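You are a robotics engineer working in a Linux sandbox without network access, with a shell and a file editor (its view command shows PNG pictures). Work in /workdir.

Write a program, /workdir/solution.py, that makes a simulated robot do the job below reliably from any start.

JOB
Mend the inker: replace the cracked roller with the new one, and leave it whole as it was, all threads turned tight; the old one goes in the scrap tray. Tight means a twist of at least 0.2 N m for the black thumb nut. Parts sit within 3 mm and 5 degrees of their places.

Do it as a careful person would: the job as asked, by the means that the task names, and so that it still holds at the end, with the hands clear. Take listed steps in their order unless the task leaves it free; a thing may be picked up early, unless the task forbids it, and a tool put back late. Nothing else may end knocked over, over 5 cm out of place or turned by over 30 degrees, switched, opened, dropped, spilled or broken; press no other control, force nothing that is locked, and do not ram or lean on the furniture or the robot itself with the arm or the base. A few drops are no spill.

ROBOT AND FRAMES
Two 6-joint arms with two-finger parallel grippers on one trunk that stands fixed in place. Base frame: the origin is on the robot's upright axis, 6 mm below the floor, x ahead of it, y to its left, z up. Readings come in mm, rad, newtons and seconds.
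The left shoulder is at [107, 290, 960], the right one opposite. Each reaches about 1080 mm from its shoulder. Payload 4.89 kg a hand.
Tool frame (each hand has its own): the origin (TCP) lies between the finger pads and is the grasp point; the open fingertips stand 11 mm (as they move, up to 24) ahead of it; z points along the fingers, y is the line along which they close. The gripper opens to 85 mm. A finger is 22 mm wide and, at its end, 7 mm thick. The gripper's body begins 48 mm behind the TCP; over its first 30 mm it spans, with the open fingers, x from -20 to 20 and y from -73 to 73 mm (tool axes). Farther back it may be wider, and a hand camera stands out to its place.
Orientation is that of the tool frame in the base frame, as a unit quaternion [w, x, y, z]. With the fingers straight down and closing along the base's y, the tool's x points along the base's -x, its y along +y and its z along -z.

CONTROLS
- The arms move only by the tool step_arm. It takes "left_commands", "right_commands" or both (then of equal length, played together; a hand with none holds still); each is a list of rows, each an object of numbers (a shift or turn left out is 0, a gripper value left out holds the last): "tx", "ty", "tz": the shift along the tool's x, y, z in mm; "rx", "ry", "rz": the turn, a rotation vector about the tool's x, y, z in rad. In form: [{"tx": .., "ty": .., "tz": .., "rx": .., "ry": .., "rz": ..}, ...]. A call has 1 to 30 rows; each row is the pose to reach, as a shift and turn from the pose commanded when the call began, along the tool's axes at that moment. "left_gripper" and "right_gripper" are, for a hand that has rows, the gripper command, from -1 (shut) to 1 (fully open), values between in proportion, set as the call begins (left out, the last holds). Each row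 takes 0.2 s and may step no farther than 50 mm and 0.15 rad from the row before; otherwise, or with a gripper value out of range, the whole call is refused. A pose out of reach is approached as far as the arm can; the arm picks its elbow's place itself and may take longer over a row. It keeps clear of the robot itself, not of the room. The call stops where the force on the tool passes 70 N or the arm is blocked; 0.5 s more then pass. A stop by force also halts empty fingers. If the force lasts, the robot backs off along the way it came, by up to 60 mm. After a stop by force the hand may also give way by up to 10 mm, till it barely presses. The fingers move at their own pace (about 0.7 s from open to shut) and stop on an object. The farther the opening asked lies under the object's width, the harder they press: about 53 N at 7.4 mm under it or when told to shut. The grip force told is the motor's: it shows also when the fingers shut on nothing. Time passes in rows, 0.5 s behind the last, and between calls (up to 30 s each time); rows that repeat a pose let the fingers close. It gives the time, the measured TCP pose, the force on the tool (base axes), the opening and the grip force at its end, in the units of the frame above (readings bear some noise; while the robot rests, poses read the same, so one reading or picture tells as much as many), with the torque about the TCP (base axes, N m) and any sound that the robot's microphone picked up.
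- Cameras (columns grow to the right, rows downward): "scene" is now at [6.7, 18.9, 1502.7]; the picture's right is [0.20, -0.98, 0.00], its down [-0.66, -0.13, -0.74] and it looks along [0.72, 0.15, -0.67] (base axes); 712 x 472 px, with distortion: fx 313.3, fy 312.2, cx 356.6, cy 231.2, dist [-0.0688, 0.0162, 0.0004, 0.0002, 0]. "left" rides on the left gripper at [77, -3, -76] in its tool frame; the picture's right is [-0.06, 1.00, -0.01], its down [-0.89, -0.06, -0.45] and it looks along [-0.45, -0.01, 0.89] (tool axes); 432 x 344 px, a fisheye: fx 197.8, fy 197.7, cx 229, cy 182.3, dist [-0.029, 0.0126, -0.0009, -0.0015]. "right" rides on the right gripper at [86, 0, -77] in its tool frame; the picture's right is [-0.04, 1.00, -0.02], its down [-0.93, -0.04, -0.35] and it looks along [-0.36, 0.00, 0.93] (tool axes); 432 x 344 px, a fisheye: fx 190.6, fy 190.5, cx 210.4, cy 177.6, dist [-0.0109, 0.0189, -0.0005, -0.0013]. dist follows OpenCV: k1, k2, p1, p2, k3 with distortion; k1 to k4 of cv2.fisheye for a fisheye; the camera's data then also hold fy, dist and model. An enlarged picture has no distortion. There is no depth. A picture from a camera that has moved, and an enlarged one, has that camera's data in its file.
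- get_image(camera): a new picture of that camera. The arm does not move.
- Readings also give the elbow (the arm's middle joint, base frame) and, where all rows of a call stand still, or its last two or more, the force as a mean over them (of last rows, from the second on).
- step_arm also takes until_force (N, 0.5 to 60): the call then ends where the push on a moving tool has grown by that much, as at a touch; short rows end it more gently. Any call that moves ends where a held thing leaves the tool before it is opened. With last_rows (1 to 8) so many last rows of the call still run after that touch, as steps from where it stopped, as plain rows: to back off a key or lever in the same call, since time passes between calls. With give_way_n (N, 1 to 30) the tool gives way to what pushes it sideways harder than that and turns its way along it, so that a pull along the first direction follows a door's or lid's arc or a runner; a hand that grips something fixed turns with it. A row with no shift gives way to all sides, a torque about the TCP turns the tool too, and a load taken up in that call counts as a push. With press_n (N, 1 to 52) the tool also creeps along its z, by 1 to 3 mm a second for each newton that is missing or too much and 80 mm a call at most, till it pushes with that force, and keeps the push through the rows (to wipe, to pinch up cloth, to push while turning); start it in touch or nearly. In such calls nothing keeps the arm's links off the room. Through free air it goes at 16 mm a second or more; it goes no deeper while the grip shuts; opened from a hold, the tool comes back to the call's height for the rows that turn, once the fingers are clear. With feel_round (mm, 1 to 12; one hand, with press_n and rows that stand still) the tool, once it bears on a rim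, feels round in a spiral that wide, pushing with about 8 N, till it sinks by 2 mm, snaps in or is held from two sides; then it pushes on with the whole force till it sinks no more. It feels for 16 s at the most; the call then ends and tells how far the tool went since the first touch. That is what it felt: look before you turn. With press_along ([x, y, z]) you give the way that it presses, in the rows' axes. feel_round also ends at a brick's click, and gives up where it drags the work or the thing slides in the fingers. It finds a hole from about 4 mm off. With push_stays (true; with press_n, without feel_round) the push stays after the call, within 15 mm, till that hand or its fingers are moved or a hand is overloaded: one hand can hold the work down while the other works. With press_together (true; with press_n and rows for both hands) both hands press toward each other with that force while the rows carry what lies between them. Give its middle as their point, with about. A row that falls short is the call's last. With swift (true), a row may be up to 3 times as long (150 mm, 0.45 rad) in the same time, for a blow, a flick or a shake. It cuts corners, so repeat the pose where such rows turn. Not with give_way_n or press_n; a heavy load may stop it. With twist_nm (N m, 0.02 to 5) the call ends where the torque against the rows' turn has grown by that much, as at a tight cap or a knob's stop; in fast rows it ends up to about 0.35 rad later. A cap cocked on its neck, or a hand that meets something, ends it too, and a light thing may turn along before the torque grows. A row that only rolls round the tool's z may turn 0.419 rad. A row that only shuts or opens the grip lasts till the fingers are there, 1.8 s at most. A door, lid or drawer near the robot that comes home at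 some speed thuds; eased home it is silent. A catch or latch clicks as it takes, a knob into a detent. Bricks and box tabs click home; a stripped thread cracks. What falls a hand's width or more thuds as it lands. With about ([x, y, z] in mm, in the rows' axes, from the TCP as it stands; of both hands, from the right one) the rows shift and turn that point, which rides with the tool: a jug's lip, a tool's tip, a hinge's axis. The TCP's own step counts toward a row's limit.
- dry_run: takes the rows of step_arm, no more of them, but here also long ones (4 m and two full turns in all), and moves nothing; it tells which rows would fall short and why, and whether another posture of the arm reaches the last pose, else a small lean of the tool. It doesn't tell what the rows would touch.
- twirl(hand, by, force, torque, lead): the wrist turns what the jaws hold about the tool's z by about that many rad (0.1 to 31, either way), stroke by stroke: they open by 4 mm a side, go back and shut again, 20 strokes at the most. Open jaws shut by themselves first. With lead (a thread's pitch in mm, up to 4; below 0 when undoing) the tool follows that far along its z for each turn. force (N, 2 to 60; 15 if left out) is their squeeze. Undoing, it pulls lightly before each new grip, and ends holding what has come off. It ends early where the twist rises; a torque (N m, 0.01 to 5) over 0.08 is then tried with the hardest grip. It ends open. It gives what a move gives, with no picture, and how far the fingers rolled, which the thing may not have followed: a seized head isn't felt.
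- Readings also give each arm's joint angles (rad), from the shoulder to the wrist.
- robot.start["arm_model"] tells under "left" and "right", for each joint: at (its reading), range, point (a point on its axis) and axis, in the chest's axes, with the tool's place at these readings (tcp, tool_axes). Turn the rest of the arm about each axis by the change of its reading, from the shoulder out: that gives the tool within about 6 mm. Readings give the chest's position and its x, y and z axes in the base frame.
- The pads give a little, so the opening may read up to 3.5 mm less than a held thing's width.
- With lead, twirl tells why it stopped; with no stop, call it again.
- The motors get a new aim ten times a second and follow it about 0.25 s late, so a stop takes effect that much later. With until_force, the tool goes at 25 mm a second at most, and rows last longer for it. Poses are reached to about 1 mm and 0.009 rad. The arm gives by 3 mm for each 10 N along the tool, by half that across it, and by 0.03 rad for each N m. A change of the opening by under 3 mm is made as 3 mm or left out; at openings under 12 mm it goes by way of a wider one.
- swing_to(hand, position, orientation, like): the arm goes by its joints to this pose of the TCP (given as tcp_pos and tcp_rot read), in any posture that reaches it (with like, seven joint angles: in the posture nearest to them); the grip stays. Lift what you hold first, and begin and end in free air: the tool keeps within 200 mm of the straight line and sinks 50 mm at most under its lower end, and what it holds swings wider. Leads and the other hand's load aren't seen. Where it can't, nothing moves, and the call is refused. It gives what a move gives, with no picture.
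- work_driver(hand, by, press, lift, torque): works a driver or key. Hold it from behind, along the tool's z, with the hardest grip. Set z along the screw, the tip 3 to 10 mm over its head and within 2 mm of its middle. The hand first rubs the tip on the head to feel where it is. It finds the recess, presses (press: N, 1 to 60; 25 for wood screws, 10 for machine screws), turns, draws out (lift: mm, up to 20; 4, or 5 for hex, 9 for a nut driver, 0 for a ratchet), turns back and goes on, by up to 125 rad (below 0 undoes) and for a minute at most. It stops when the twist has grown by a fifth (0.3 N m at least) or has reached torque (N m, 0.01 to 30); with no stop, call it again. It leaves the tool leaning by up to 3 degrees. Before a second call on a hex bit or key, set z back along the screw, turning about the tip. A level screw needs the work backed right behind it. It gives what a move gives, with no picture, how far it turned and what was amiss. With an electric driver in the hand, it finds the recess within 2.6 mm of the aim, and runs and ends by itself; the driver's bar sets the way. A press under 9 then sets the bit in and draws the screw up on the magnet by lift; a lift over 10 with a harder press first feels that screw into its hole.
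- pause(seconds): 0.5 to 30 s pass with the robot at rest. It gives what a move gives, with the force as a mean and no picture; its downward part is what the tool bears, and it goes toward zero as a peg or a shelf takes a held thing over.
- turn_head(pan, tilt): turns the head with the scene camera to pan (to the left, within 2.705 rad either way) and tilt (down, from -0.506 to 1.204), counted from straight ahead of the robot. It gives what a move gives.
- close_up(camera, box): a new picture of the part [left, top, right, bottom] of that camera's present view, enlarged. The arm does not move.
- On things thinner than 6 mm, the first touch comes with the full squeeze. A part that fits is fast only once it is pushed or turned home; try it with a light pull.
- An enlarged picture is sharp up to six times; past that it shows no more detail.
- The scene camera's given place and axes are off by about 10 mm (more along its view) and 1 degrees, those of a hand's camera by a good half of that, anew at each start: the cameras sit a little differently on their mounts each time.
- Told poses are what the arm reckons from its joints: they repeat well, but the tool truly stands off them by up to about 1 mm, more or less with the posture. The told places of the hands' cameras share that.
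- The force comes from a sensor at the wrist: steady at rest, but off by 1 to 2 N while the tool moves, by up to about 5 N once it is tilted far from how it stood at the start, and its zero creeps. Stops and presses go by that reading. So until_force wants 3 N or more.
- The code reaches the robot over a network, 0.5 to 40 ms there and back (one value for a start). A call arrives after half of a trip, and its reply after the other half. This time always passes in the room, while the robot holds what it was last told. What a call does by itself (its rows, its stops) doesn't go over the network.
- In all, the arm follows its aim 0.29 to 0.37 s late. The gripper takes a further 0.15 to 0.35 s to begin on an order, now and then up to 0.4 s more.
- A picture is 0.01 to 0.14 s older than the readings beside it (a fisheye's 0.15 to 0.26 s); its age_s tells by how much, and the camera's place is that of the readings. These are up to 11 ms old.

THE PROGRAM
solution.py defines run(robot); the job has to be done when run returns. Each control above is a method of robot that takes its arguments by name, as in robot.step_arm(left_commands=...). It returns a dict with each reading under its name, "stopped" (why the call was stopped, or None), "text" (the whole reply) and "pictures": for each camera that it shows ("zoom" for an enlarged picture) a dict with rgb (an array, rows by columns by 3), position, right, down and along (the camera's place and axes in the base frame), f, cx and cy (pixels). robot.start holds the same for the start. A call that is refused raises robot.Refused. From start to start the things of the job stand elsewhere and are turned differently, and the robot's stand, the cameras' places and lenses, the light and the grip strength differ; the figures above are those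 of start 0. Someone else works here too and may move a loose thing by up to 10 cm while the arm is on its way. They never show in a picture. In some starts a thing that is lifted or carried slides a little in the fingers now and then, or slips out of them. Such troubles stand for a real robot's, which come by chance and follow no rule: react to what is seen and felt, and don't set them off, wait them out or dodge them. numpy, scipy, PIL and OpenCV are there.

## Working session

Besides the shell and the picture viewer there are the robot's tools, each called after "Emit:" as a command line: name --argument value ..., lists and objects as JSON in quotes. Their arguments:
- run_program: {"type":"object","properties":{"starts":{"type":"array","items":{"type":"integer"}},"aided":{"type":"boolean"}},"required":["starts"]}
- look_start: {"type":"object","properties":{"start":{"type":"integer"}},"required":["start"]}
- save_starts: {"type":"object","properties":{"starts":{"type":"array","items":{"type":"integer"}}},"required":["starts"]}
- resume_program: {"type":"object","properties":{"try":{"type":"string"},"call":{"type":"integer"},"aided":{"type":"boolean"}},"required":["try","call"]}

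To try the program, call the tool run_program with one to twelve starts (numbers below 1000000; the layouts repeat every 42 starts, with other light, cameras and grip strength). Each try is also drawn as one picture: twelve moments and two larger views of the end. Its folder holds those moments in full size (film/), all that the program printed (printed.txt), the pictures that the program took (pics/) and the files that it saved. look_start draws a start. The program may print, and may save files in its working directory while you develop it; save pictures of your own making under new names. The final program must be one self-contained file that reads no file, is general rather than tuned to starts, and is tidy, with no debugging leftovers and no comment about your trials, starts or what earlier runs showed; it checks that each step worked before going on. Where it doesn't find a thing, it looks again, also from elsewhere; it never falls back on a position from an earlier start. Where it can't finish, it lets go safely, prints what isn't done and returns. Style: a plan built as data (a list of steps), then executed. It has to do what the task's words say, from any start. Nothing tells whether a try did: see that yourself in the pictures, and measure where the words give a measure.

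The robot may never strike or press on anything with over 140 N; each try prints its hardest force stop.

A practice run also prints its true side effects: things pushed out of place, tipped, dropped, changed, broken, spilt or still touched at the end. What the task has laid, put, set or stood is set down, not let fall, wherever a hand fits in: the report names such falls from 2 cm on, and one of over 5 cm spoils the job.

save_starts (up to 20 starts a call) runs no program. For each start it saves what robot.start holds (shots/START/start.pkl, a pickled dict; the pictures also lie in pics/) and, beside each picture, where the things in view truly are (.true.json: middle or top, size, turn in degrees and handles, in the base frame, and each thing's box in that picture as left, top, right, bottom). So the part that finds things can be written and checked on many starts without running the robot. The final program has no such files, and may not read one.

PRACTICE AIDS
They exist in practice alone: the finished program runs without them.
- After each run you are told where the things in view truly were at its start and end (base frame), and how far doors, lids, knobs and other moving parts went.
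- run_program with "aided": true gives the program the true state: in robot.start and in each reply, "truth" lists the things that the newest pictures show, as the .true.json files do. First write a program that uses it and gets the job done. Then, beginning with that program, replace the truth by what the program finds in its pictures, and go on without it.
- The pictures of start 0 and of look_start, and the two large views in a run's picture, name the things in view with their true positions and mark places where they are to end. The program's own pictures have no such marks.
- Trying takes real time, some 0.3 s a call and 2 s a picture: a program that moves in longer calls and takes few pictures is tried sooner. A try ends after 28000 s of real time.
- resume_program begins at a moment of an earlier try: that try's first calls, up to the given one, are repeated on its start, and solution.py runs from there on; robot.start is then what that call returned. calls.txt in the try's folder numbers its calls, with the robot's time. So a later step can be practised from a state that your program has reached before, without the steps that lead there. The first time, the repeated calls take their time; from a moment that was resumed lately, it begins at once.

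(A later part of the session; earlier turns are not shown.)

```bash
cd /workdir && cat src/60_bench.py dev/dbg.py dev/main_survey.py dev/lib.py dev/mont.py
```

```text
# ---------------------------------------------------------------- what is known of the bench

WORK_HEIGHT = 740.0  # only where the first search begins; the cameras measure the table
HAND_MOUNT = (5, 5, 5, 0.008, 0.008, 0.008, 0)
HEAD_MOUNT = (10, 10, 15, 0.02, 0.02, 0.02, 0)


class Bench:
    """The robot, its cameras and where everything stands."""

    def __init__(self, robot):
        self.robot = robot
        self.arms = {name: Arm(robot, name) for name in HANDS}
        self.mounts = {name: Placed(None, np.eye(4)) for name in (*HANDS, "scene")}
        self.first = {name: View(robot.start["pictures"][name], mount) for name, mount in self.mounts.items()}
        self.wide = {name: View(robot.start["pictures"][name], mount) for name, mount in self.mounts.items()}
        self.lenses = {name: inverse(arm.pose) @ self.wide[name].told for name, arm in self.arms.items()}
        self.frame = self.rack = self.tray = self.table = None
        self.parts = {}

    # Pictures

    def look(self, camera, points=None):
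        """A camera's whole picture, or an enlarged one of these points."""
        wide = self.wide[camera]
        if camera in HANDS:
            self.arms[camera].rest()
            wide.told = self.arms[camera].pose @ self.lenses[camera]
        if points is None:
            view = View(self.robot.get_image(camera=camera)["pictures"][camera], wide.mount)
            wide.told = view.told
        else:
            pixels = wide.project(points)
            low = pixels.min(axis=0).clip(0, wide.size - 40)
            high = pixels.max(axis=0).clip(low + 40, wide.size)
            view = View(self.robot.close_up(camera=camera, box=[int(v) for v in (*low, *high)])["pictures"]["zoom"], wide.mount)
        debug_look(self, camera, view)  #DBG
        return view

    def fingers(self, arm):
        return [Placed(pads_body(arm.opening), arm.pose), Placed(knuckles_body(arm.opening), arm.pose)]

    def things(self, *without):
        return [t for t in (self.frame, self.rack, self.tray, *self.parts.values()) if t and t not in without]

    def home(self, arm):
        return shift(520, 600 * arm.side, 1230) @ DOWN

    def face(self, point):
        self.robot.turn_head(pan=float(np.arctan2(point[1], point[0])), tilt=0.75)
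        self.robot.pause(seconds=0.5)
        return self.look("scene")

    # The first survey

    def survey(self):
        """Find the inker, the rack, the tray and the other things, and calibrate the cameras on the way."""
        for arm in self.arms.values():
            arm.travel(self.home(arm), opening=85)
        inker, overview, closer = self.spot()
        views, sights = [self.first[name] for name in HANDS], []
        for name, arm in self.arms.items():
            views.append(self.look(name))
            sights += self.calibrate(arm)
            self.measure(arm, inker, sights)
            arm.travel(arm.within_reach(inker.pose @ shift(-150, 230 * arm.side, 400) @ DOWN))
            views.append(self.look(name))
            arm.travel(self.home(arm))
        self.register(closer, inker)
        self.furnish(inker)
        self.find_rack(overview, (closer, [inker], []))
        self.table = Table(self.frame.pose)
        pose, width, length = red_rectangle(self.table, [overview, *views[2:]], self.things())
        if pose is None:
            raise Trouble("the scrap tray is not to be seen")
        self.tray, self.tray_size = Placed(tray_body(width, length), pose), np.array([width, length])
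        self.table.carve(overview, views, self.things())
        debug_survey(self, overview)  #DBG

    def spot(self):
        """The inker as the head sees it, with the pictures that show it."""
        for pan in (0.0, 0.3, -0.3):
            likeness, pose = spot_inker(self.face([np.cos(pan), np.sin(pan)]), WORK_HEIGHT)
            overview = self.face(pose[:3, 3])
            inker = Placed(self.whole_inker(), pose)
            closer = self.look("scene", apply(pose, block(both(70), both(190), (-20, 220))))
            results = []
            for scale in (0.91, 0.97, 1.03, 1.09):
                inker.scale = scale
                poses = search(closer, inker, [pose @ turn(z=a) for a in (-0.06, 0, 0.06)], grid((40, 24, 0), 4), 4, keep=1)
                score = best_fit(closer, inker, poses, (10, 10, 0, 0.01, 0.01, 0.05, 0.03), widths=(8, 4, 2, 1.5))
                results.append((score, shift(*inker.pose[:3, 3]) @ turn(z=heading(inker.pose)), inker.scale))
            score, inker.pose, inker.scale = max(results, key=lambda r: r[0])
            debug("spot", likeness, [r[0] for r in results], inker.pose[:3, 3], inker.scale)  #DBG
            if likeness > 0.5 and score > 0.5:
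                return inker, overview, closer
        raise Trouble("the inker is not to be seen")

    @staticmethod
    def assembly(frame):
        """The parts where they sit in the whole inker."""
        scale, foot, parts = frame.scale, STACK_FOOT, []
        for name, radius in (("cracked roller", 22.0), ("copper roller", 17.9), ("cream roller", 14.0)):
            parts.append(Roller(name, radius, frame.at(z=foot + radius), scale))
            foot += 2 * radius - 0.1
        parts.append(Bridge("bridge", frame.at(z=FRAME_TOP + BRIDGE_HALF), scale))
        return parts + [Nut(f"{side} nut", frame.at(y=SIDE[side] * STUD_Y, z=BRIDGE_TOP + NUT_HALF), scale) for side in HANDS]

    def whole_inker(self):
        frame = Placed(frame_body(), np.eye(4))
        return Body(*frame.body.solids, *[apply(part.pose, part.body.solids[0]) for part in self.assembly(frame)])

    def calibrate(self, arm):
        """Find where the hand's camera really sits, by the fingers that it sees."""
        mount, sights = self.mounts[arm.name], []
        for opening in (30, 85):
            arm.grip(opening)
            view = self.look(arm.name, apply(arm.pose, block(both(22), both(opening / 2 + 20), (-30, 35))))
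            pads, knuckles = self.fingers(arm)
            sights.append((view, [pads], [knuckles]))
        results = []
        for pose in search(view, pads, [pads.pose], grid((18, 18, 18), 1.5), 1.5, [knuckles], keep=3):
            mount.pose = shift(*view.told[:3, :3].T @ (pads.pose - pose)[:3, 3])
            fit(sights, {mount: HAND_MOUNT})
            results.append((sum(support(v, things[0], others)[0] for v, things, others in sights), mount.pose))
        mount.pose = max(results, key=lambda r: r[0])[1]
        debug("fingers", arm.name, [r[0] for r in results], motion(mount.pose) * [1, 1, 1, 57, 57, 57])  #DBG
        return sights

    def measure(self, arm, inker, sights):
        """Fit the inker and the hand's camera to views from two sides."""
        for number, bearing in enumerate((0.15, 0.9)):
            arm.travel(arm.within_reach(inker.at(z=100) @ turn(z=-arm.side * bearing) @ turn(y=-0.62) @ DOWN @ shift(-80, 0, -250)))
            view = self.look(arm.name, apply(inker.matrix, block(both(65), both(135), (0, 200))))
            if number == 0:
                across = grid((70, 50, 0), 4) @ arm.pose[:3, :3].T
                poses = search(view, inker, [shift(*d * arm.pose[:3, 2]) @ inker.pose for d in range(-40, 41, 16)], across, 4, keep=3)
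                best_fit(view, inker, poses, (10, 10, 10, 0, 0, 0.03, 0), self.fingers(arm), (8, 4, 2))
            sights.append((view, [inker], self.fingers(arm)))
        fit(sights, {inker: (10, 10, 10, 0, 0, 0.03, 0.03), **{self.mounts[name]: HAND_MOUNT for name in HANDS}}, (8, 5, 3, 2, 1.2))
        scores = [support(view, inker, others)[0] for view, _, others in sights[-2:]]
        debug("measure", arm.name, scores, inker.pose[:3, 3], np.degrees(heading(inker.pose)), inker.scale, motion(self.mounts[arm.name].pose) * [1, 1, 1, 57, 57, 57])  #DBG
        if min(scores) < 0.4:
            raise Trouble("the hand's camera does not confirm the inker")

    def register(self, view, inker):
        """Correct the head's camera so that it sees the inker where the hands do."""
        seen = search(view, inker, [inker.pose], grid((90, 60, 0), 3), 3, keep=1)[0]
        view.mount.pose = view.mount.pose @ shift(*view.pose[:3, :3].T @ (inker.pose - seen)[:3, 3])
        fit([(view, [inker], [])], {view.mount: (20, 20, 30, 0.02, 0.02, 0.02, 0)}, (10, 6, 3, 1.5))

    def furnish(self, inker):
        self.frame = Placed(frame_body(), inker.pose, inker.scale)
        self.parts = {part.name: part for part in self.assembly(self.frame)}
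        self.seats = {name: inverse(self.frame.pose) @ part.pose for name, part in self.parts.items()}
        self.seats["new roller"] = self.seats["cracked roller"]

    def find_rack(self, overview, inker_sight):
        """The rack is searched for round the blue roller that it carries."""
        scale = self.frame.scale
        red, green, blue = np.moveaxis(overview.tone, 2, 0)
        blueness = blue - 0.7 * red - 0.3 * green
        spots = apply(self.frame.at(z=RACK_SEAT_Z), grid((250, 600, 0), 6))

        def mean_at(points):
            return sample(blueness, overview.project(spots[:, None] + scale * points @ self.frame.pose[:3, :3].T)).mean(axis=1)

        along = np.linspace(-55, 55, 9)
        contrast = mean_at(block((-14, 0, 14), along, (0,))) - np.maximum(*[mean_at(block((x,), along, (0,))) for x in both(50)])
        roller = Roller("new roller", 22.0, placed(self.frame.pose, spots[contrast.argmax()]), scale)
        view = self.look("scene", apply(roller.pose, block((-250, 170), both(170), (-35, 10))))
        rack = Placed(rack_body(), at_height(roller.pose, self.frame.pose[2, 3]), scale)
        poses = search(view, rack, [rack.pose @ turn(z=a) for a in np.arange(-0.2, 0.21, 0.04)], grid((160, 120, 0), 4), 4)
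        score = best_fit(view, rack, poses, (5, 5, 0, 0, 0, 0.03, 0), [roller])
        fit([inker_sight, (view, [rack], [roller])], {view.mount: HEAD_MOUNT, rack: (5, 5, 0, 0, 0, 0.02, 0)}, (3, 1.5))
        poses = search(view, roller, [placed(rack.pose, roller.pose[:3, 3])], grid((20, 20, 0), 2), 2, [rack], keep=2)
        found = best_fit(view, roller, poses, roller.loose, [rack])
        debug("rack", contrast.max(), score, found, rack.pose[:3, 3], np.degrees(heading(rack.pose)), roller.pose[:3, 3], motion(view.mount.pose) * [1, 1, 1, 57, 57, 57])  #DBG
        if min(score, found) < 0.35:
            raise Trouble("the rack with the new roller is not to be seen")
        roller.pose = roller.level(roller.pose)
        self.rack, self.parts[roller.name] = rack, roller

    # Room to move

    def crowding(self, arm, tool, opening, things, load=None):
        """What speaks against this tool pose: about 1 for each limit that is just kept."""
        spare, roll, links = arm.posture(tool)
        if spare < 3 or abs(roll) > ROLL_LIMIT:
            return IMPOSSIBLE
        tips, rest = (apply(tool, points) for points in hand_points(opening))
        if load is not None:
            rest = np.vstack([rest, tips, apply(tool, load)])
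        points = np.vstack([tips, rest])
        near = [t.distance(points) for t in things if np.linalg.norm((t.pose - tool)[:2, 3]) < 300]
        room = np.min([points[:, 2] - self.frame.pose[2, 3], *near], axis=0)
        bones = np.vstack([np.linspace(a, b, 8) for a, b, _ in links])
        girth = np.repeat([radius for _, _, radius in links], 8)
        airy = min(self.table.distance(points).min(), (self.table.distance(bones) - girth).min())
        arm_room = (np.minimum(self.frame.distance(bones), bones[:, 2] - self.frame.pose[2, 3]) - girth).min()
        shortfalls = [(12 - spare) / 8, (1.0 - room[:len(tips)].min()) / 0.5, (4 - room[len(tips):].min()) / 2, (20 - arm_room) / 6]
        return float(np.exp(np.minimum(shortfalls, 8)).sum() + 2 * np.logaddexp(0, (18 - airy) / 8))

    def go(self, arm, goal, opening=None, part=None, hold=None):
        """Take the hand, with what it holds, to a pose in free air: up, across and down."""
        for other in self.arms.values():
            if other is not arm and gap(other.pose, self.home(other))[0] > 20:
                other.travel(*self.route(other, self.home(other), other.opening))
        arm.travel(*self.route(arm, goal, max(opening or 0, arm.opening), part, hold), opening=opening)

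    def route(self, arm, goal, opening, part=None, hold=None):
        load = apply(hold, part.hull_points()) if part else np.zeros((0, 3))
        things = self.things(part)
        if gap(arm.aim, goal)[0] < 25 and gap(arm.aim, goal)[1] < 0.3:
            return [goal]
        things.append(Placed(Body(block(both(35), both(112), (0, 200))), self.frame.pose, self.frame.scale))
        routes = []
        for level in self.frame.pose[2, 3] + np.array([0, 120, 180, 250, 280, 330, 380]):
            ends = [arm.within_reach(at_height(p, level)) if p[2, 3] < level else p for p in (arm.aim, goal)]
            worst = max(self.crowding(arm, raised(p, -6), opening, things, load) for p in arm.way(*ends, 20))
            routes.append((worst + level / 150, ends))
            if worst < 0.3:
                break
        ends = min(routes, key=lambda r: r[0])[1]
        debug("  route", np.array([r[0] for r in routes]))  #DBG
        return [p for p in ends if p is not arm.aim and p is not goal] + [goal]


import pickle as _pickle, time as _time
_T0 = _time.time()
_LOG = open('log.txt', 'w')
np.set_printoptions(precision=2, suppress=True, linewidth=200)
def debug(*a):
    print(*a, file=_LOG, flush=True)
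def debug_call(arm, rows, options):
    r = arm.reply
    extra = [l for l in r['text'].split('\n') if not l.startswith(('left', 'right', 'chest', 'head', 'time', 'stopped'))]
    debug('   ', r['time'], arm.name[0], len(rows), {k.replace(arm.name + '_', ''): (round(v, 2) if isinstance(v, float) else v) for k, v in options.items()}, arm.pose[:3, 3], 'err', arm.pose[:3, 3] - arm.aim[:3, 3], round(gap(arm.pose, arm.aim)[1], 3), 'F', arm.force, 'M', arm.moment, 'w', arm.opening, arm.squeeze, (arm.stopped or '')[:110], extra or '')
def debug_save(name, obj):
    _pickle.dump(obj, open(name + '.pkl', 'wb'))
_N = [0]
_TRUTH = {}
def debug_look(b, camera, view):
    _N[0] += 1
    view.number = _N[0]
    arm = b.arms.get(camera)
    state = lambda t: (t.pose, t.scale)
    debug_save('v%03d' % _N[0], dict(camera=camera, rgb=view.rgb, told=view.told, focal=view.focal, centre=view.centre, model=view.model, dist=view.dist, mount=view.mount.pose,
        tool=arm and arm.pose, opening=arm and arm.opening, parts={n: state(p) for n, p in b.parts.items()}, frame=b.frame and state(b.frame), rack=b.rack and state(b.rack), tray=b.tray and (b.tray.pose, b.tray_size)))
    debug('  view', _N[0], camera)
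def debug_truth(name, point=None):
    key = {'cream roller': 'cream rider roller', 'bridge': 'aluminium bridge', 'left nut': 'black thumb nut', 'right nut': 'black thumb nut', 'tray': 'scrap tray inside'}.get(name, name)
    c = [t for t in _TRUTH.get('now', []) if t['name'] == key]
    if not c: return ''
    t = min(c, key=lambda t: 0 if point is None else np.linalg.norm(np.array(t.get('centre', t.get('top'))) - point))
    return f"truth {t.get('centre', t.get('top'))} yaw {t['yaw'] + 90} tilt {t.get('tilt')}"
class Spy:
    def __init__(s, robot): s._r = robot
    def __getattr__(s, n):
        a = getattr(s._r, n)
        if n in ('get_image', 'close_up'):
            def f(**k):
                r = a(**k); _TRUTH['now'] = r.get('truth', []); return r
            return f
        return a
def debug_survey(b, overview):
    tb = b.table
    im = sample(overview.rgb, overview.project(tb.cells))[..., ::-1]
    hm = cv2.applyColorMap((tb.heights.clip(0) * 0.8).astype(np.uint8), cv2.COLORMAP_JET); hm[tb.heights <= 0] = 0; hm[tb.bare & (tb.heights <= 0)] = 128
    cv2.imwrite('map.png', np.hstack([im[::-1, ::-1], hm[::-1, ::-1]]))
    debug('tray', b.tray.pose[:3, 3], np.degrees(heading(b.tray.pose)), b.tray_size, 'front', tb.front)
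def debug_view(view, things, others=(), tag=''):
    z = 2 if view.rgb.shape[1] < 500 else 1.5
    im = cv2.resize(np.ascontiguousarray(view.rgb[..., ::-1]), None, fx=z, fy=z, interpolation=cv2.INTER_CUBIC)
    for t, col in zip(things, [(0, 255, 255), (255, 0, 255), (0, 255, 0), (255, 255, 0)] * 3):
        l, n = outline(view, t, [*things, *others], spacing=5)
        for p in view.project(apply(t.matrix, l)): cv2.circle(im, tuple(np.round(((p + .5) * z - .5) * 16).astype(int).tolist()), 14, col, -1, cv2.LINE_AA, 4)
    cv2.putText(im, f'{view.number} {tag}', (4, 26), 0, 0.9, (0, 0, 255), 2)
    cv2.imwrite('o%03d.jpg' % view.number, im)


def run(robot):
    b=Bench(Spy(robot)); b.survey()
    print('wall',_time.time()-_T0)
    a=b.arms['left']; P=shift(620,300,1150)@DOWN
    a.travel(P)
    rng=np.random.default_rng(0)
    for i in range(12):
        g=P@nudge(np.r_[rng.normal(0,1,2),4*(i%2),rng.normal(0,.005,3)])
        a.steer(g); e=motion(inverse(g)@a.pose); a.rest(); debug('steer',e*[1,1,1,1e3,1e3,1e3],motion(inverse(g)@a.pose)*[1,1,1,1e3,1e3,1e3])
import glob,os,sys,pickle
for _f in sorted(glob.glob('/workdir/src/*.py')): exec(compile(open(_f).read(),_f,'exec'))
sys.path.insert(0,'/workdir/dev')
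from mont import mont
np.set_printoptions(precision=2, suppress=True, linewidth=200)
def debug(*a): print(*a)
def debug_save(*a): pass
def debug_view(*a,**k): pass
def draw(view,things,others=(),z=2,gain=1.0):
    im=cv2.resize(np.ascontiguousarray(view.rgb[...,::-1]),None,fx=z,fy=z,interpolation=cv2.INTER_CUBIC)
    if gain!=1: im=(255*(im/255.)**(1/gain)).astype(np.uint8)
    for t,col in zip(things,[(0,255,255),(255,0,255),(0,255,0),(255,255,0)]*3):
        l,n=outline(view,t,[*things,*others],spacing=4)
        for p in view.project(apply(t.matrix,l)): cv2.circle(im,tuple(np.round(((p+.5)*z-.5)*16).astype(int)),12,col,-1,cv2.LINE_AA,4)
    return im
def vec(p): return np.r_[p[:3,3],np.degrees(rotvec(p))]
import sys,cv2,numpy as np
def mont(files,out,cols=2,scale=1.0):
    ims=[cv2.imread(f) if isinstance(f,str) else f for f in files]
    ims=[cv2.resize(i,None,fx=scale,fy=scale,interpolation=cv2.INTER_CUBIC if scale>1 else cv2.INTER_AREA) for i in ims]
    h=max(i.shape[0] for i in ims);w=max(i.shape[1] for i in ims)
    rows=(len(ims)+cols-1)//cols
    M=np.zeros((rows*h,cols*w,3),np.uint8)
    for k,i in enumerate(ims): M[k//cols*h:k//cols*h+i.shape[0],k%cols*w:k%cols*w+i.shape[1]]=i
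    cv2.imwrite(out,M)
if __name__=='__main__':
    mont(sys.argv[4:],sys.argv[1],int(sys.argv[2]),float(sys.argv[3]))
```

```bash
cd /workdir && for s in 38 29 27 16; do echo == $s; grep -E 'spot|fingers|measure|rack|tray' runs/010_start$s/log.txt | cut -c1-200; done; grep steer runs/010_start38/log.txt | cut -c1-200; ls runs/010_start38; python3 dev/mont.py pics/m.png 2 1 runs/010_start{38,29,27,16}/map.png
```

```text
== 38
spot 0.8612463313544053 [0.378585877089049, 0.8119141661481863, 0.8121004866452596, 0.3062940317224395] [852.62 126.66 740.  ] 0.9948937237622609
fingers left [1.7147983674264713, 1.7147879499406011, 1.227748013550293] [-0.33  0.53 -3.35  0.18  0.48  0.91]
measure left [0.7469314736554067, 0.7724523696770997] [854.77 116.87 742.06] 11.806993000571131 0.9935304162490171 [-0.22  0.34 -3.29  0.08  0.41  0.86]
fingers right [1.7037857889349572, 1.7123522106497275, 1.7107009117139693] [ -7.35  -2.82 -11.29   0.07  -0.18  -0.1 ]
measure right [0.7294393023076886, 0.6840987189999735] [855.16 117.17 741.64] 11.94723620207359 0.994553736069535 [ -7.38  -2.21 -11.55   0.39  -0.2   -0.18]
rack 1.1685241 0.7313055091728189 0.8839179273826796 [ 867.98 -185.94  741.64] 11.873891487478375 [ 911.28 -177.65  774.84] [ 6.78 -2.5   0.7  -0.04  0.15 -0.29]
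tray [814.41 430.52 741.64] 11.947247367875828 [110. 230.] front -250.0
== 29
spot 0.8547993549413629 [0.420487418694339, 0.3744619304169859, 0.8075844793061105, 0.8071005003422195] [786.89 -16.9  740.  ] 1.0605270805247446
fingers left [1.676588021455079, 1.6760921449197352, 1.2317845958909155] [-3.98 -5.01  1.01 -0.11 -0.21  0.02]
measure left [0.6852876717259311, 0.7083160091259694] [794.02 -10.46 740.07] -6.825168924093673 1.0631193521517885 [-4.38 -4.8   0.94 -0.   -0.04 -0.1 ]
fingers right [1.638571216092286, 1.2417180238431664, 1.6409072201862056] [ 2.28 -4.84  3.42 -0.12  0.01  0.44]
measure right [0.6827979664144129, 0.5885674837326667] [794.24 -10.71 739.63] -6.875379569472436 1.0649130861397595 [ 1.98 -4.2   3.08  0.28  0.18  0.43]
rack 1.160648 0.7253363001647491 0.869136693698086 [ 708.57 -302.01  739.63] -6.891775413767775 [ 748.37 -306.77  776.37] [-2.85 -0.96  1.44  0.19 -0.19 -0.31]
tray [877.   276.87 739.63] 9.069989198872937 [126.37 245.19] front -250.0
== 27
spot 0.8719172747526555 [0.4482709607548192, 0.7882908553649874, 0.790543624541966, 0.7815248283079871] [808.2  -35.5  740.01] 1.0011651213536554
fingers left [1.6829652992958577, 1.2121988377517965, 1.6792190806456821] [-6.55 -1.88  0.61 -0.05 -0.27  0.42]
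measure left [0.6995328177800736, 0.7180040002270621] [827.57 -24.84 733.09] 13.237175680781643 1.012716409906289 [-6.49 -1.81  0.57 -0.02 -0.32  0.38]
fingers right [1.6958530110046723, 1.6952183422598996, 1.3009548237400899] [-0.64 -6.07 -0.9  -0.37  0.07  0.26]
measure right [0.6936905196328349, 0.6528647795029298] [827.47 -24.53 733.57] 13.302268502580894 1.01228930171656 [-0.66 -6.44 -0.72 -0.57  0.08  0.25]
rack 1.4126061 0.7278160321006487 0.8733132600708544 [ 847.36 -326.86  733.57] 13.228939587316162 [ 886.97 -317.08  768.96] [ 5.92 -1.11  5.99  0.36 -0.89  0.67]
tray [800.82 262.03 733.57] 13.302268106747148 [110. 240.] front -250.0
== 16
spot 0.7274202914995939 [0.8043926067988337, 0.803441982159583, 0.3681946946388586, 0.3694445676407749] [746.4   41.69 740.02] 0.9144297016871602
fingers left [1.6743454040571266, 1.6729930655043623, 1.6738619577717153] [ 1.47  0.2  -5.18 -0.13  0.32 -0.07]
measure left [0.7112238004204777, 0.7412228238599288] [787.19  33.59 730.58] 2.3352791999217293 0.9462013885179892 [ 0.98 -0.04 -5.05 -0.28  0.54 -0.15]
fingers right [1.5647322361129026, 1.1702797960699973, 1.5668356038958555] [-0.47  4.77  5.79 -0.03  0.06  0.34]
measure right [0.6827621936709277, 0.588134657941235] [786.83  33.78 730.53] 2.1780130597030274 0.9451605500820117 [-0.47  4.34  6.   -0.34  0.07  0.38]
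rack 1.2081329 0.7428964132384738 0.8730198268726708 [ 747.98 -268.32  730.53] 2.1414792077474103 [ 783.88 -267.21  762.88] [-2.21 -2.4  -0.21  1.02  0.64  0.06]
tray [821.93 354.76 730.53] 14.272788468934477 [118.73 235.37] front -250.0
steer [-0.02 -0.27 -0.5  -3.2  -2.54 -5.32] [-0.02 -0.27 -0.5  -3.2  -2.54 -5.32]
steer [ 0.23  0.7  -0.1   3.26  1.53 -1.68] [ 0.23  0.6  -0.1   3.26  1.53 -1.68]
steer [-0.48 -0.15  0.7   3.63  1.07  6.23] [-0.48 -0.15  0.6   3.63  1.07  6.23]
steer [-0.26  0.55 -0.2  -6.42 -2.04 -5.22] [-0.26  0.55 -0.2  -6.42 -2.04 -5.22]
steer [ 0.32 -0.57  0.6   3.31 -3.77  3.48] [ 0.32 -0.57  0.7   3.31 -3.77  3.48]
steer [ 0.11  0.35 -0.5  -3.39  2.29 -1.09] [ 0.1   0.25 -0.6  -3.39  2.29 -1.09]
steer [ 0.11  0.01  0.4   2.8   5.29 -1.07] [ 0.01  0.01  0.4   2.8   5.29 -1.07]
steer [-0.15  0.16 -0.9   0.62 -5.92  0.53] [-0.15  0.16 -0.8   0.62 -5.92  0.53]
steer [ 0.36 -0.31  0.8   1.27  2.09  0.67] [ 0.26 -0.41  0.8   1.27  2.09  0.67]
steer [-0.48  0.95 -0.01 -1.78 -1.02 -4.58] [-0.48  0.85 -0.01 -1.78 -1.02 -4.58]
steer [ 0.44 -0.19  0.   -0.    2.72  8.44] [ 0.44 -0.19  0.   -0.    2.72  8.44]
steer [-0.4  -0.63 -0.6   2.51  3.92 -2.71] [-0.3  -0.63 -0.6   2.51  3.92 -2.71]
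calls.txt
film
film.png
log.txt
map.png
pics
printed.txt
solution.py
v001.pkl
v002.pkl
v003.pkl
v004.pkl
v005.pkl
v006.pkl
v007.pkl
v008.pkl
v009.pkl
v010.pkl
v011.pkl
v012.pkl
v013.pkl
v014.pkl
v015.pkl
v016.pkl
```

View /workdir/pics/m.png

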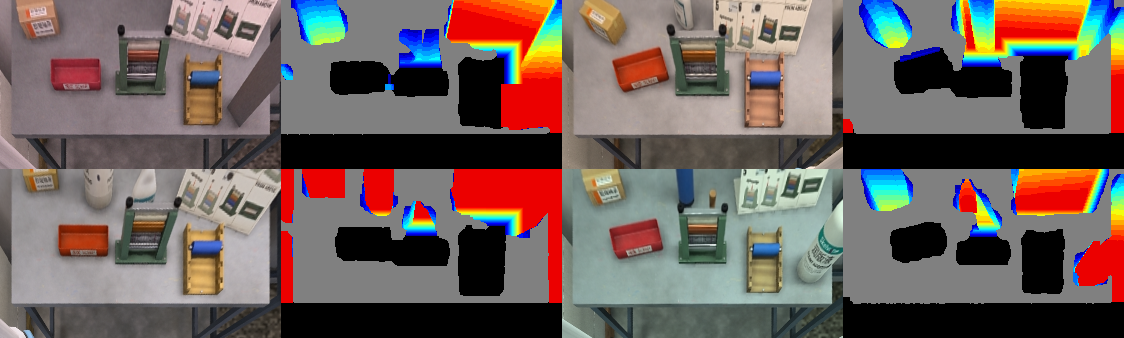

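View /workdir/runs/010_start29/film.png

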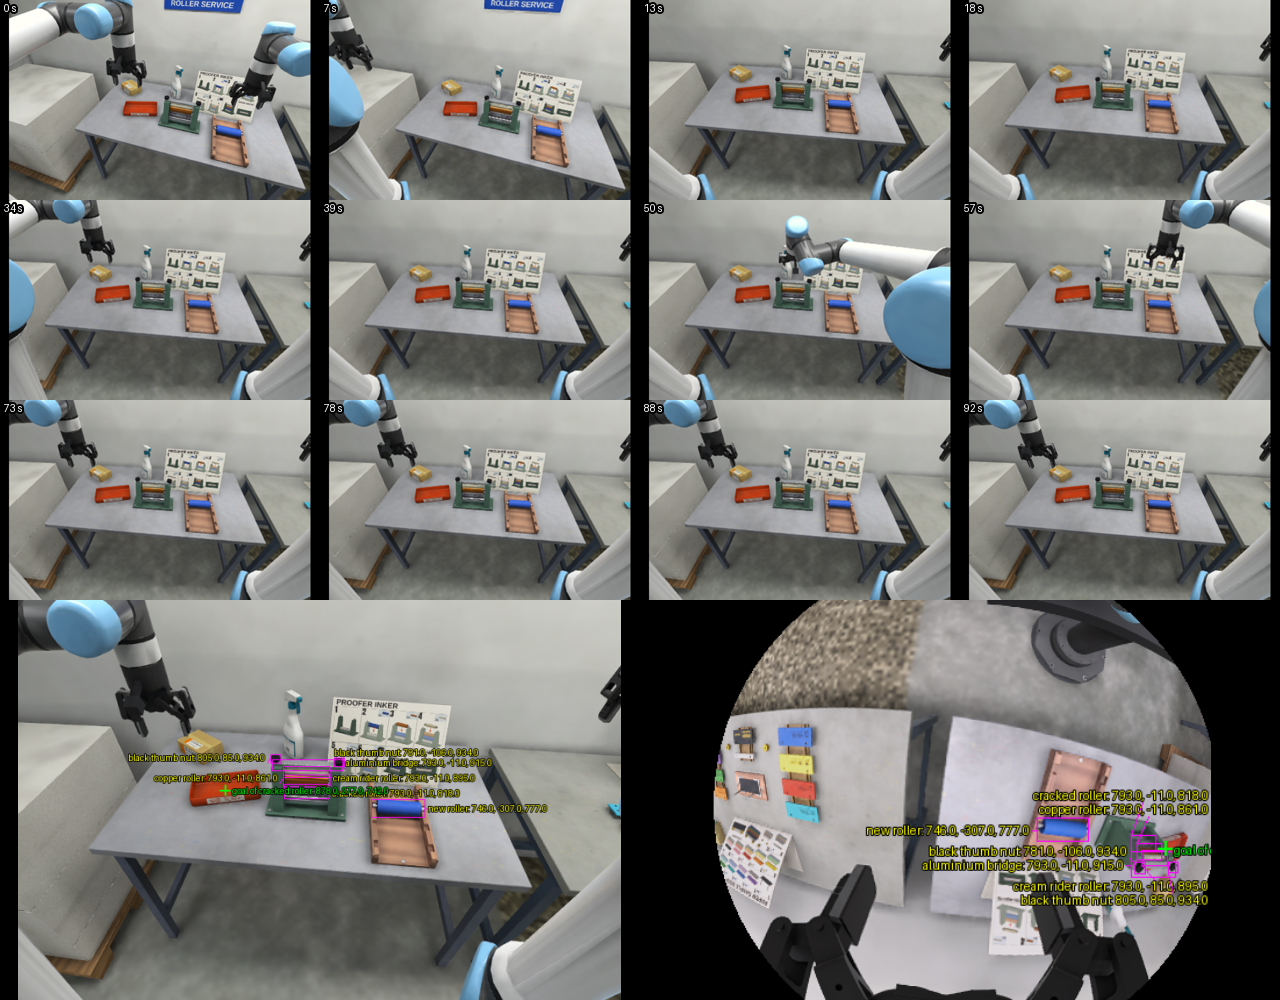

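```bash
cd /workdir && ls runs/009_start29/pics | head -5; ls shots/29/pics; python3 dev/mont.py pics/m.png 3 0.7 runs/009_start29/pics/000_scene.png runs/010_start29/pics/000_scene.png shots/29/pics/000_scene.png runs/009_start38/pics/000_scene.png runs/010_start38/pics/000_scene.png shots/38/pics/000_scene.png
```

```text
000_left.json
000_left.png
000_right.json
000_right.png
000_scene.json
000_left.json
000_left.png
000_left.true.json
000_right.json
000_right.png
000_right.true.json
000_scene.json
000_scene.png
000_scene.true.json
```

View /workdir/pics/m.png

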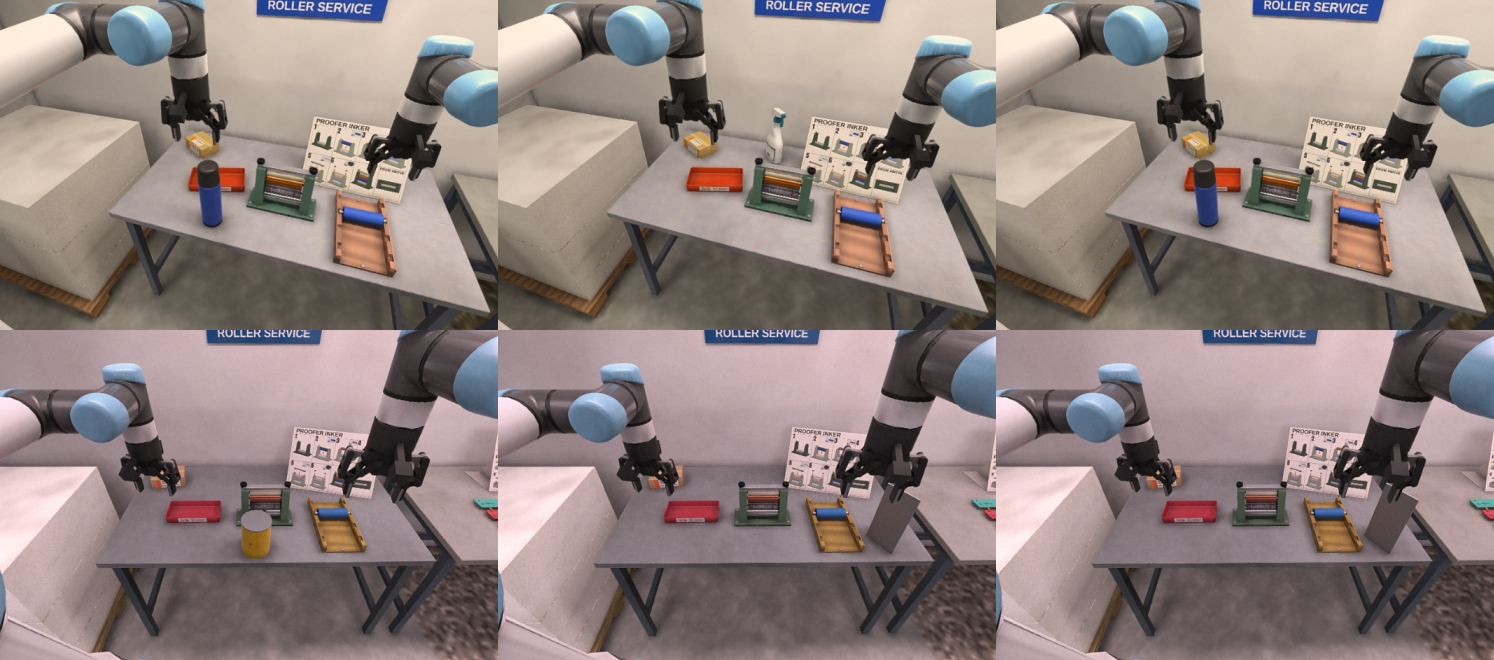

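```bash
cd /workdir && ls runs/010_start29/pics | grep png; ls runs/008_start0/pics | grep png | tr '\n' ' '; cat runs/010_start29/log.txt | head -40 | cut -c1-220
```

```text
000_left.png
000_right.png
000_scene.png
006_scene.png
009_scene.png
010_zoom.png
012_left.png
016_zoom.png
019_zoom.png
023_zoom.png
026_zoom.png
030_left.png
034_right.png
037_zoom.png
041_zoom.png
045_zoom.png
048_zoom.png
052_right.png
054_zoom.png
000_left.png 000_right.png 000_scene.png 149_left.png 150_zoom.png 155_left.png 156_zoom.png 157_scene.png 158_zoom.png 165_left.png 166_zoom.png 169_left.png 170_zoom.png 172_left.png 173_zoom.png 175_scene.png 176_zoom.png 177_scene.png 178_zoom.png     3.5 l 14 {'gripper': 1.0} [ 520.   600.2 1229.5] err [ 0.   0.2 -0.5] 0.0 F [-0.3  0.1  0.1] M [-0.01 -0.07  0.  ] w 85.3 0.1  
    6.7 r 13 {'gripper': 1.0} [ 519.9 -600.  1230.2] err [-0.1  0.   0.2] 0.003 F [ 0.   0.3 -0.3] M [-0.07 -0.01 -0.01] w 85.3 0.1  
  view 1 scene
  view 2 scene
  view 3 scene
spot 0.8547993549413629 [0.420487418694339, 0.3744619304169859, 0.8075844793061105, 0.8071005003422195] [786.89 -16.9  740.  ] 1.0605270805247446
  view 4 left
    17.2 l 1 {'gripper': -0.29} [ 520.   600.  1229.6] err [ 0.   -0.08 -0.2 ] 0.002 F [-0.1 -0.2 -0.5] M [ 0.03 -0.03  0.  ] w 30.3 0.0  
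  view 5 left
    19.8 l 1 {'gripper': 1.0} [ 520.   600.  1229.6] err [ 0.   -0.08 -0.2 ] 0.002 F [-0.4 -0.4 -0.2] M [ 0.06 -0.07  0.  ] w 85.3 0.1  
  view 6 left
fingers left [1.676588021455079, 1.6760921449197352, 1.2317845958909155] [-3.98 -5.01  1.01 -0.11 -0.21  0.02]
    26.2 l 21 {} [ 709.7    4.4 1095.8] err [-0.07 -0.54 -0.2 ] 0.002 F [ 0.5  0.6 -0.1] M [-0.06  0.07 -0.06] w 85.3 0.0  
  view 7 left
    29.7 l 8 {} [ 752.    58.2 1097. ] err [-0.51  0.64  0.01] 0.004 F [ 0.7 -0.5 -0.6] M [-0.01  0.05 -0.02] w 85.3 0.0  
  view 8 left
measure left [0.6852876717259311, 0.7083160091259694] [794.02 -10.46 740.07] -6.825168924093673 1.0631193521517885 [-4.38 -4.8   0.94 -0.   -0.04 -0.1 ]
    33.7 l 11 {} [ 672.4  235.9 1140.9] err [-0.02  0.16  0.83] 0.002 F [ 0.1 -0.6 -0.3] M [ 0.09  0.   -0.02] w 85.3 0.0  
  view 9 left
    38.1 l 14 {} [ 520.4  600.1 1231.1] err [0.4 0.1 1.1] 0.004 F [ 0.3 -0.3 -0.1] M [ 0.05  0.04 -0.03] w 85.3 0.1  
  view 10 right
    40.5 r 1 {'gripper': -0.29} [ 519.9 -599.8 1230.2] err [-0.06  0.2   0.12] 0.002 F [-0.1 -0.2 -0.1] M [ 0.02 -0.02 -0.01] w 29.9 0.1  
  view 11 right
    43.2 r 1 {'gripper': 1.0} [ 519.9 -599.8 1230.2] err [-0.06  0.2   0.12] 0.002 F [-0.1 -0.1  0.1] M [0.01 0.   0.  ] w 84.7 0.0  
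  view 12 right
fingers right [1.638571216092286, 1.2417180238431664, 1.6409072201862056] [ 2.28 -4.84  3.42 -0.12  0.01  0.44]
    49.5 r 21 {} [ 714.   -13.2 1096.4] err [ 0.09 -0.27  0.07] 0.004 F [ 0.4 -0.5  0.3] M [0.06 0.03 0.04] w 84.7 0.0  
  view 13 right
    53.1 r 8 {} [ 739.7  -67.6 1096.6] err [ 0.49 -0.38  0.19] 0.004 F [-0.4 -0.2 -1.4] M [ 0.05 -0.14  0.  ] w 84.7 0.0  
  view 14 right
measure right [0.6827979664144129, 0.5885674837326667] [794.24 -10.71 739.63] -6.875379569472436 1.0649130861397595 [ 1.98 -4.2   3.08  0.28  0.18  0.43]
    57.2 r 11 {} [ 617.2 -221.  1140.3] err [-0.58  0.1   0.67] 0.006 F [0.1 0.2 0.5] M [-0.02  0.01  0.01] w 84.7 0.1  
  view 15 right
    61.7 r 14 {} [ 519.3 -600.  1230.3] err [-0.7 -0.   0.3] 0.005 F [-0.2  0.3  0. ] M [-0.05 -0.01  0.  ] w 84.7 0.1  
  view 16 scene
rack 1.160648 0.7253363001647491 0.869136693698086 [ 708.57 -302.01  739.63] -6.891775413767775 [ 748.37 -306.77  776.37] [-2.85 -0.96  1.44  0.19 -0.19 -0.31]
tray [877.   276.87 739.63] 9.069989198872937 [126.37 245.19] front -250.0
    67.8 l 12 {} [ 620.5  299.6 1149.4] err [ 0.5 -0.4 -0.6] 0.004 F [-0.3  0.3 -0.1] M [-0.05 -0.04 -0.01] w 85.3 0.1  
    68.8 l 2 {} [ 619.3  299.6 1150.8] err [-0.27 -0.51  0.44] 0.003 F [-0.1  0.1  0.1] M [-0.02 -0.01 -0.01] w 85.3 0.1  
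steer [ 0.58 -0.27 -0.8  -3.2  -0.53 -3.32] [ 0.48 -0.27 -0.7  -3.2  -0.53 -3.32]
```

```bash
cd /workdir && python3 dev/mont.py pics/m.png 3 1.0 runs/010_start29/pics/0{23,26,54}_zoom.png runs/008_start0/pics/{149_left,150_zoom,165_left,166_zoom,169_left,170_zoom}.png
```

```text
(no output)
```

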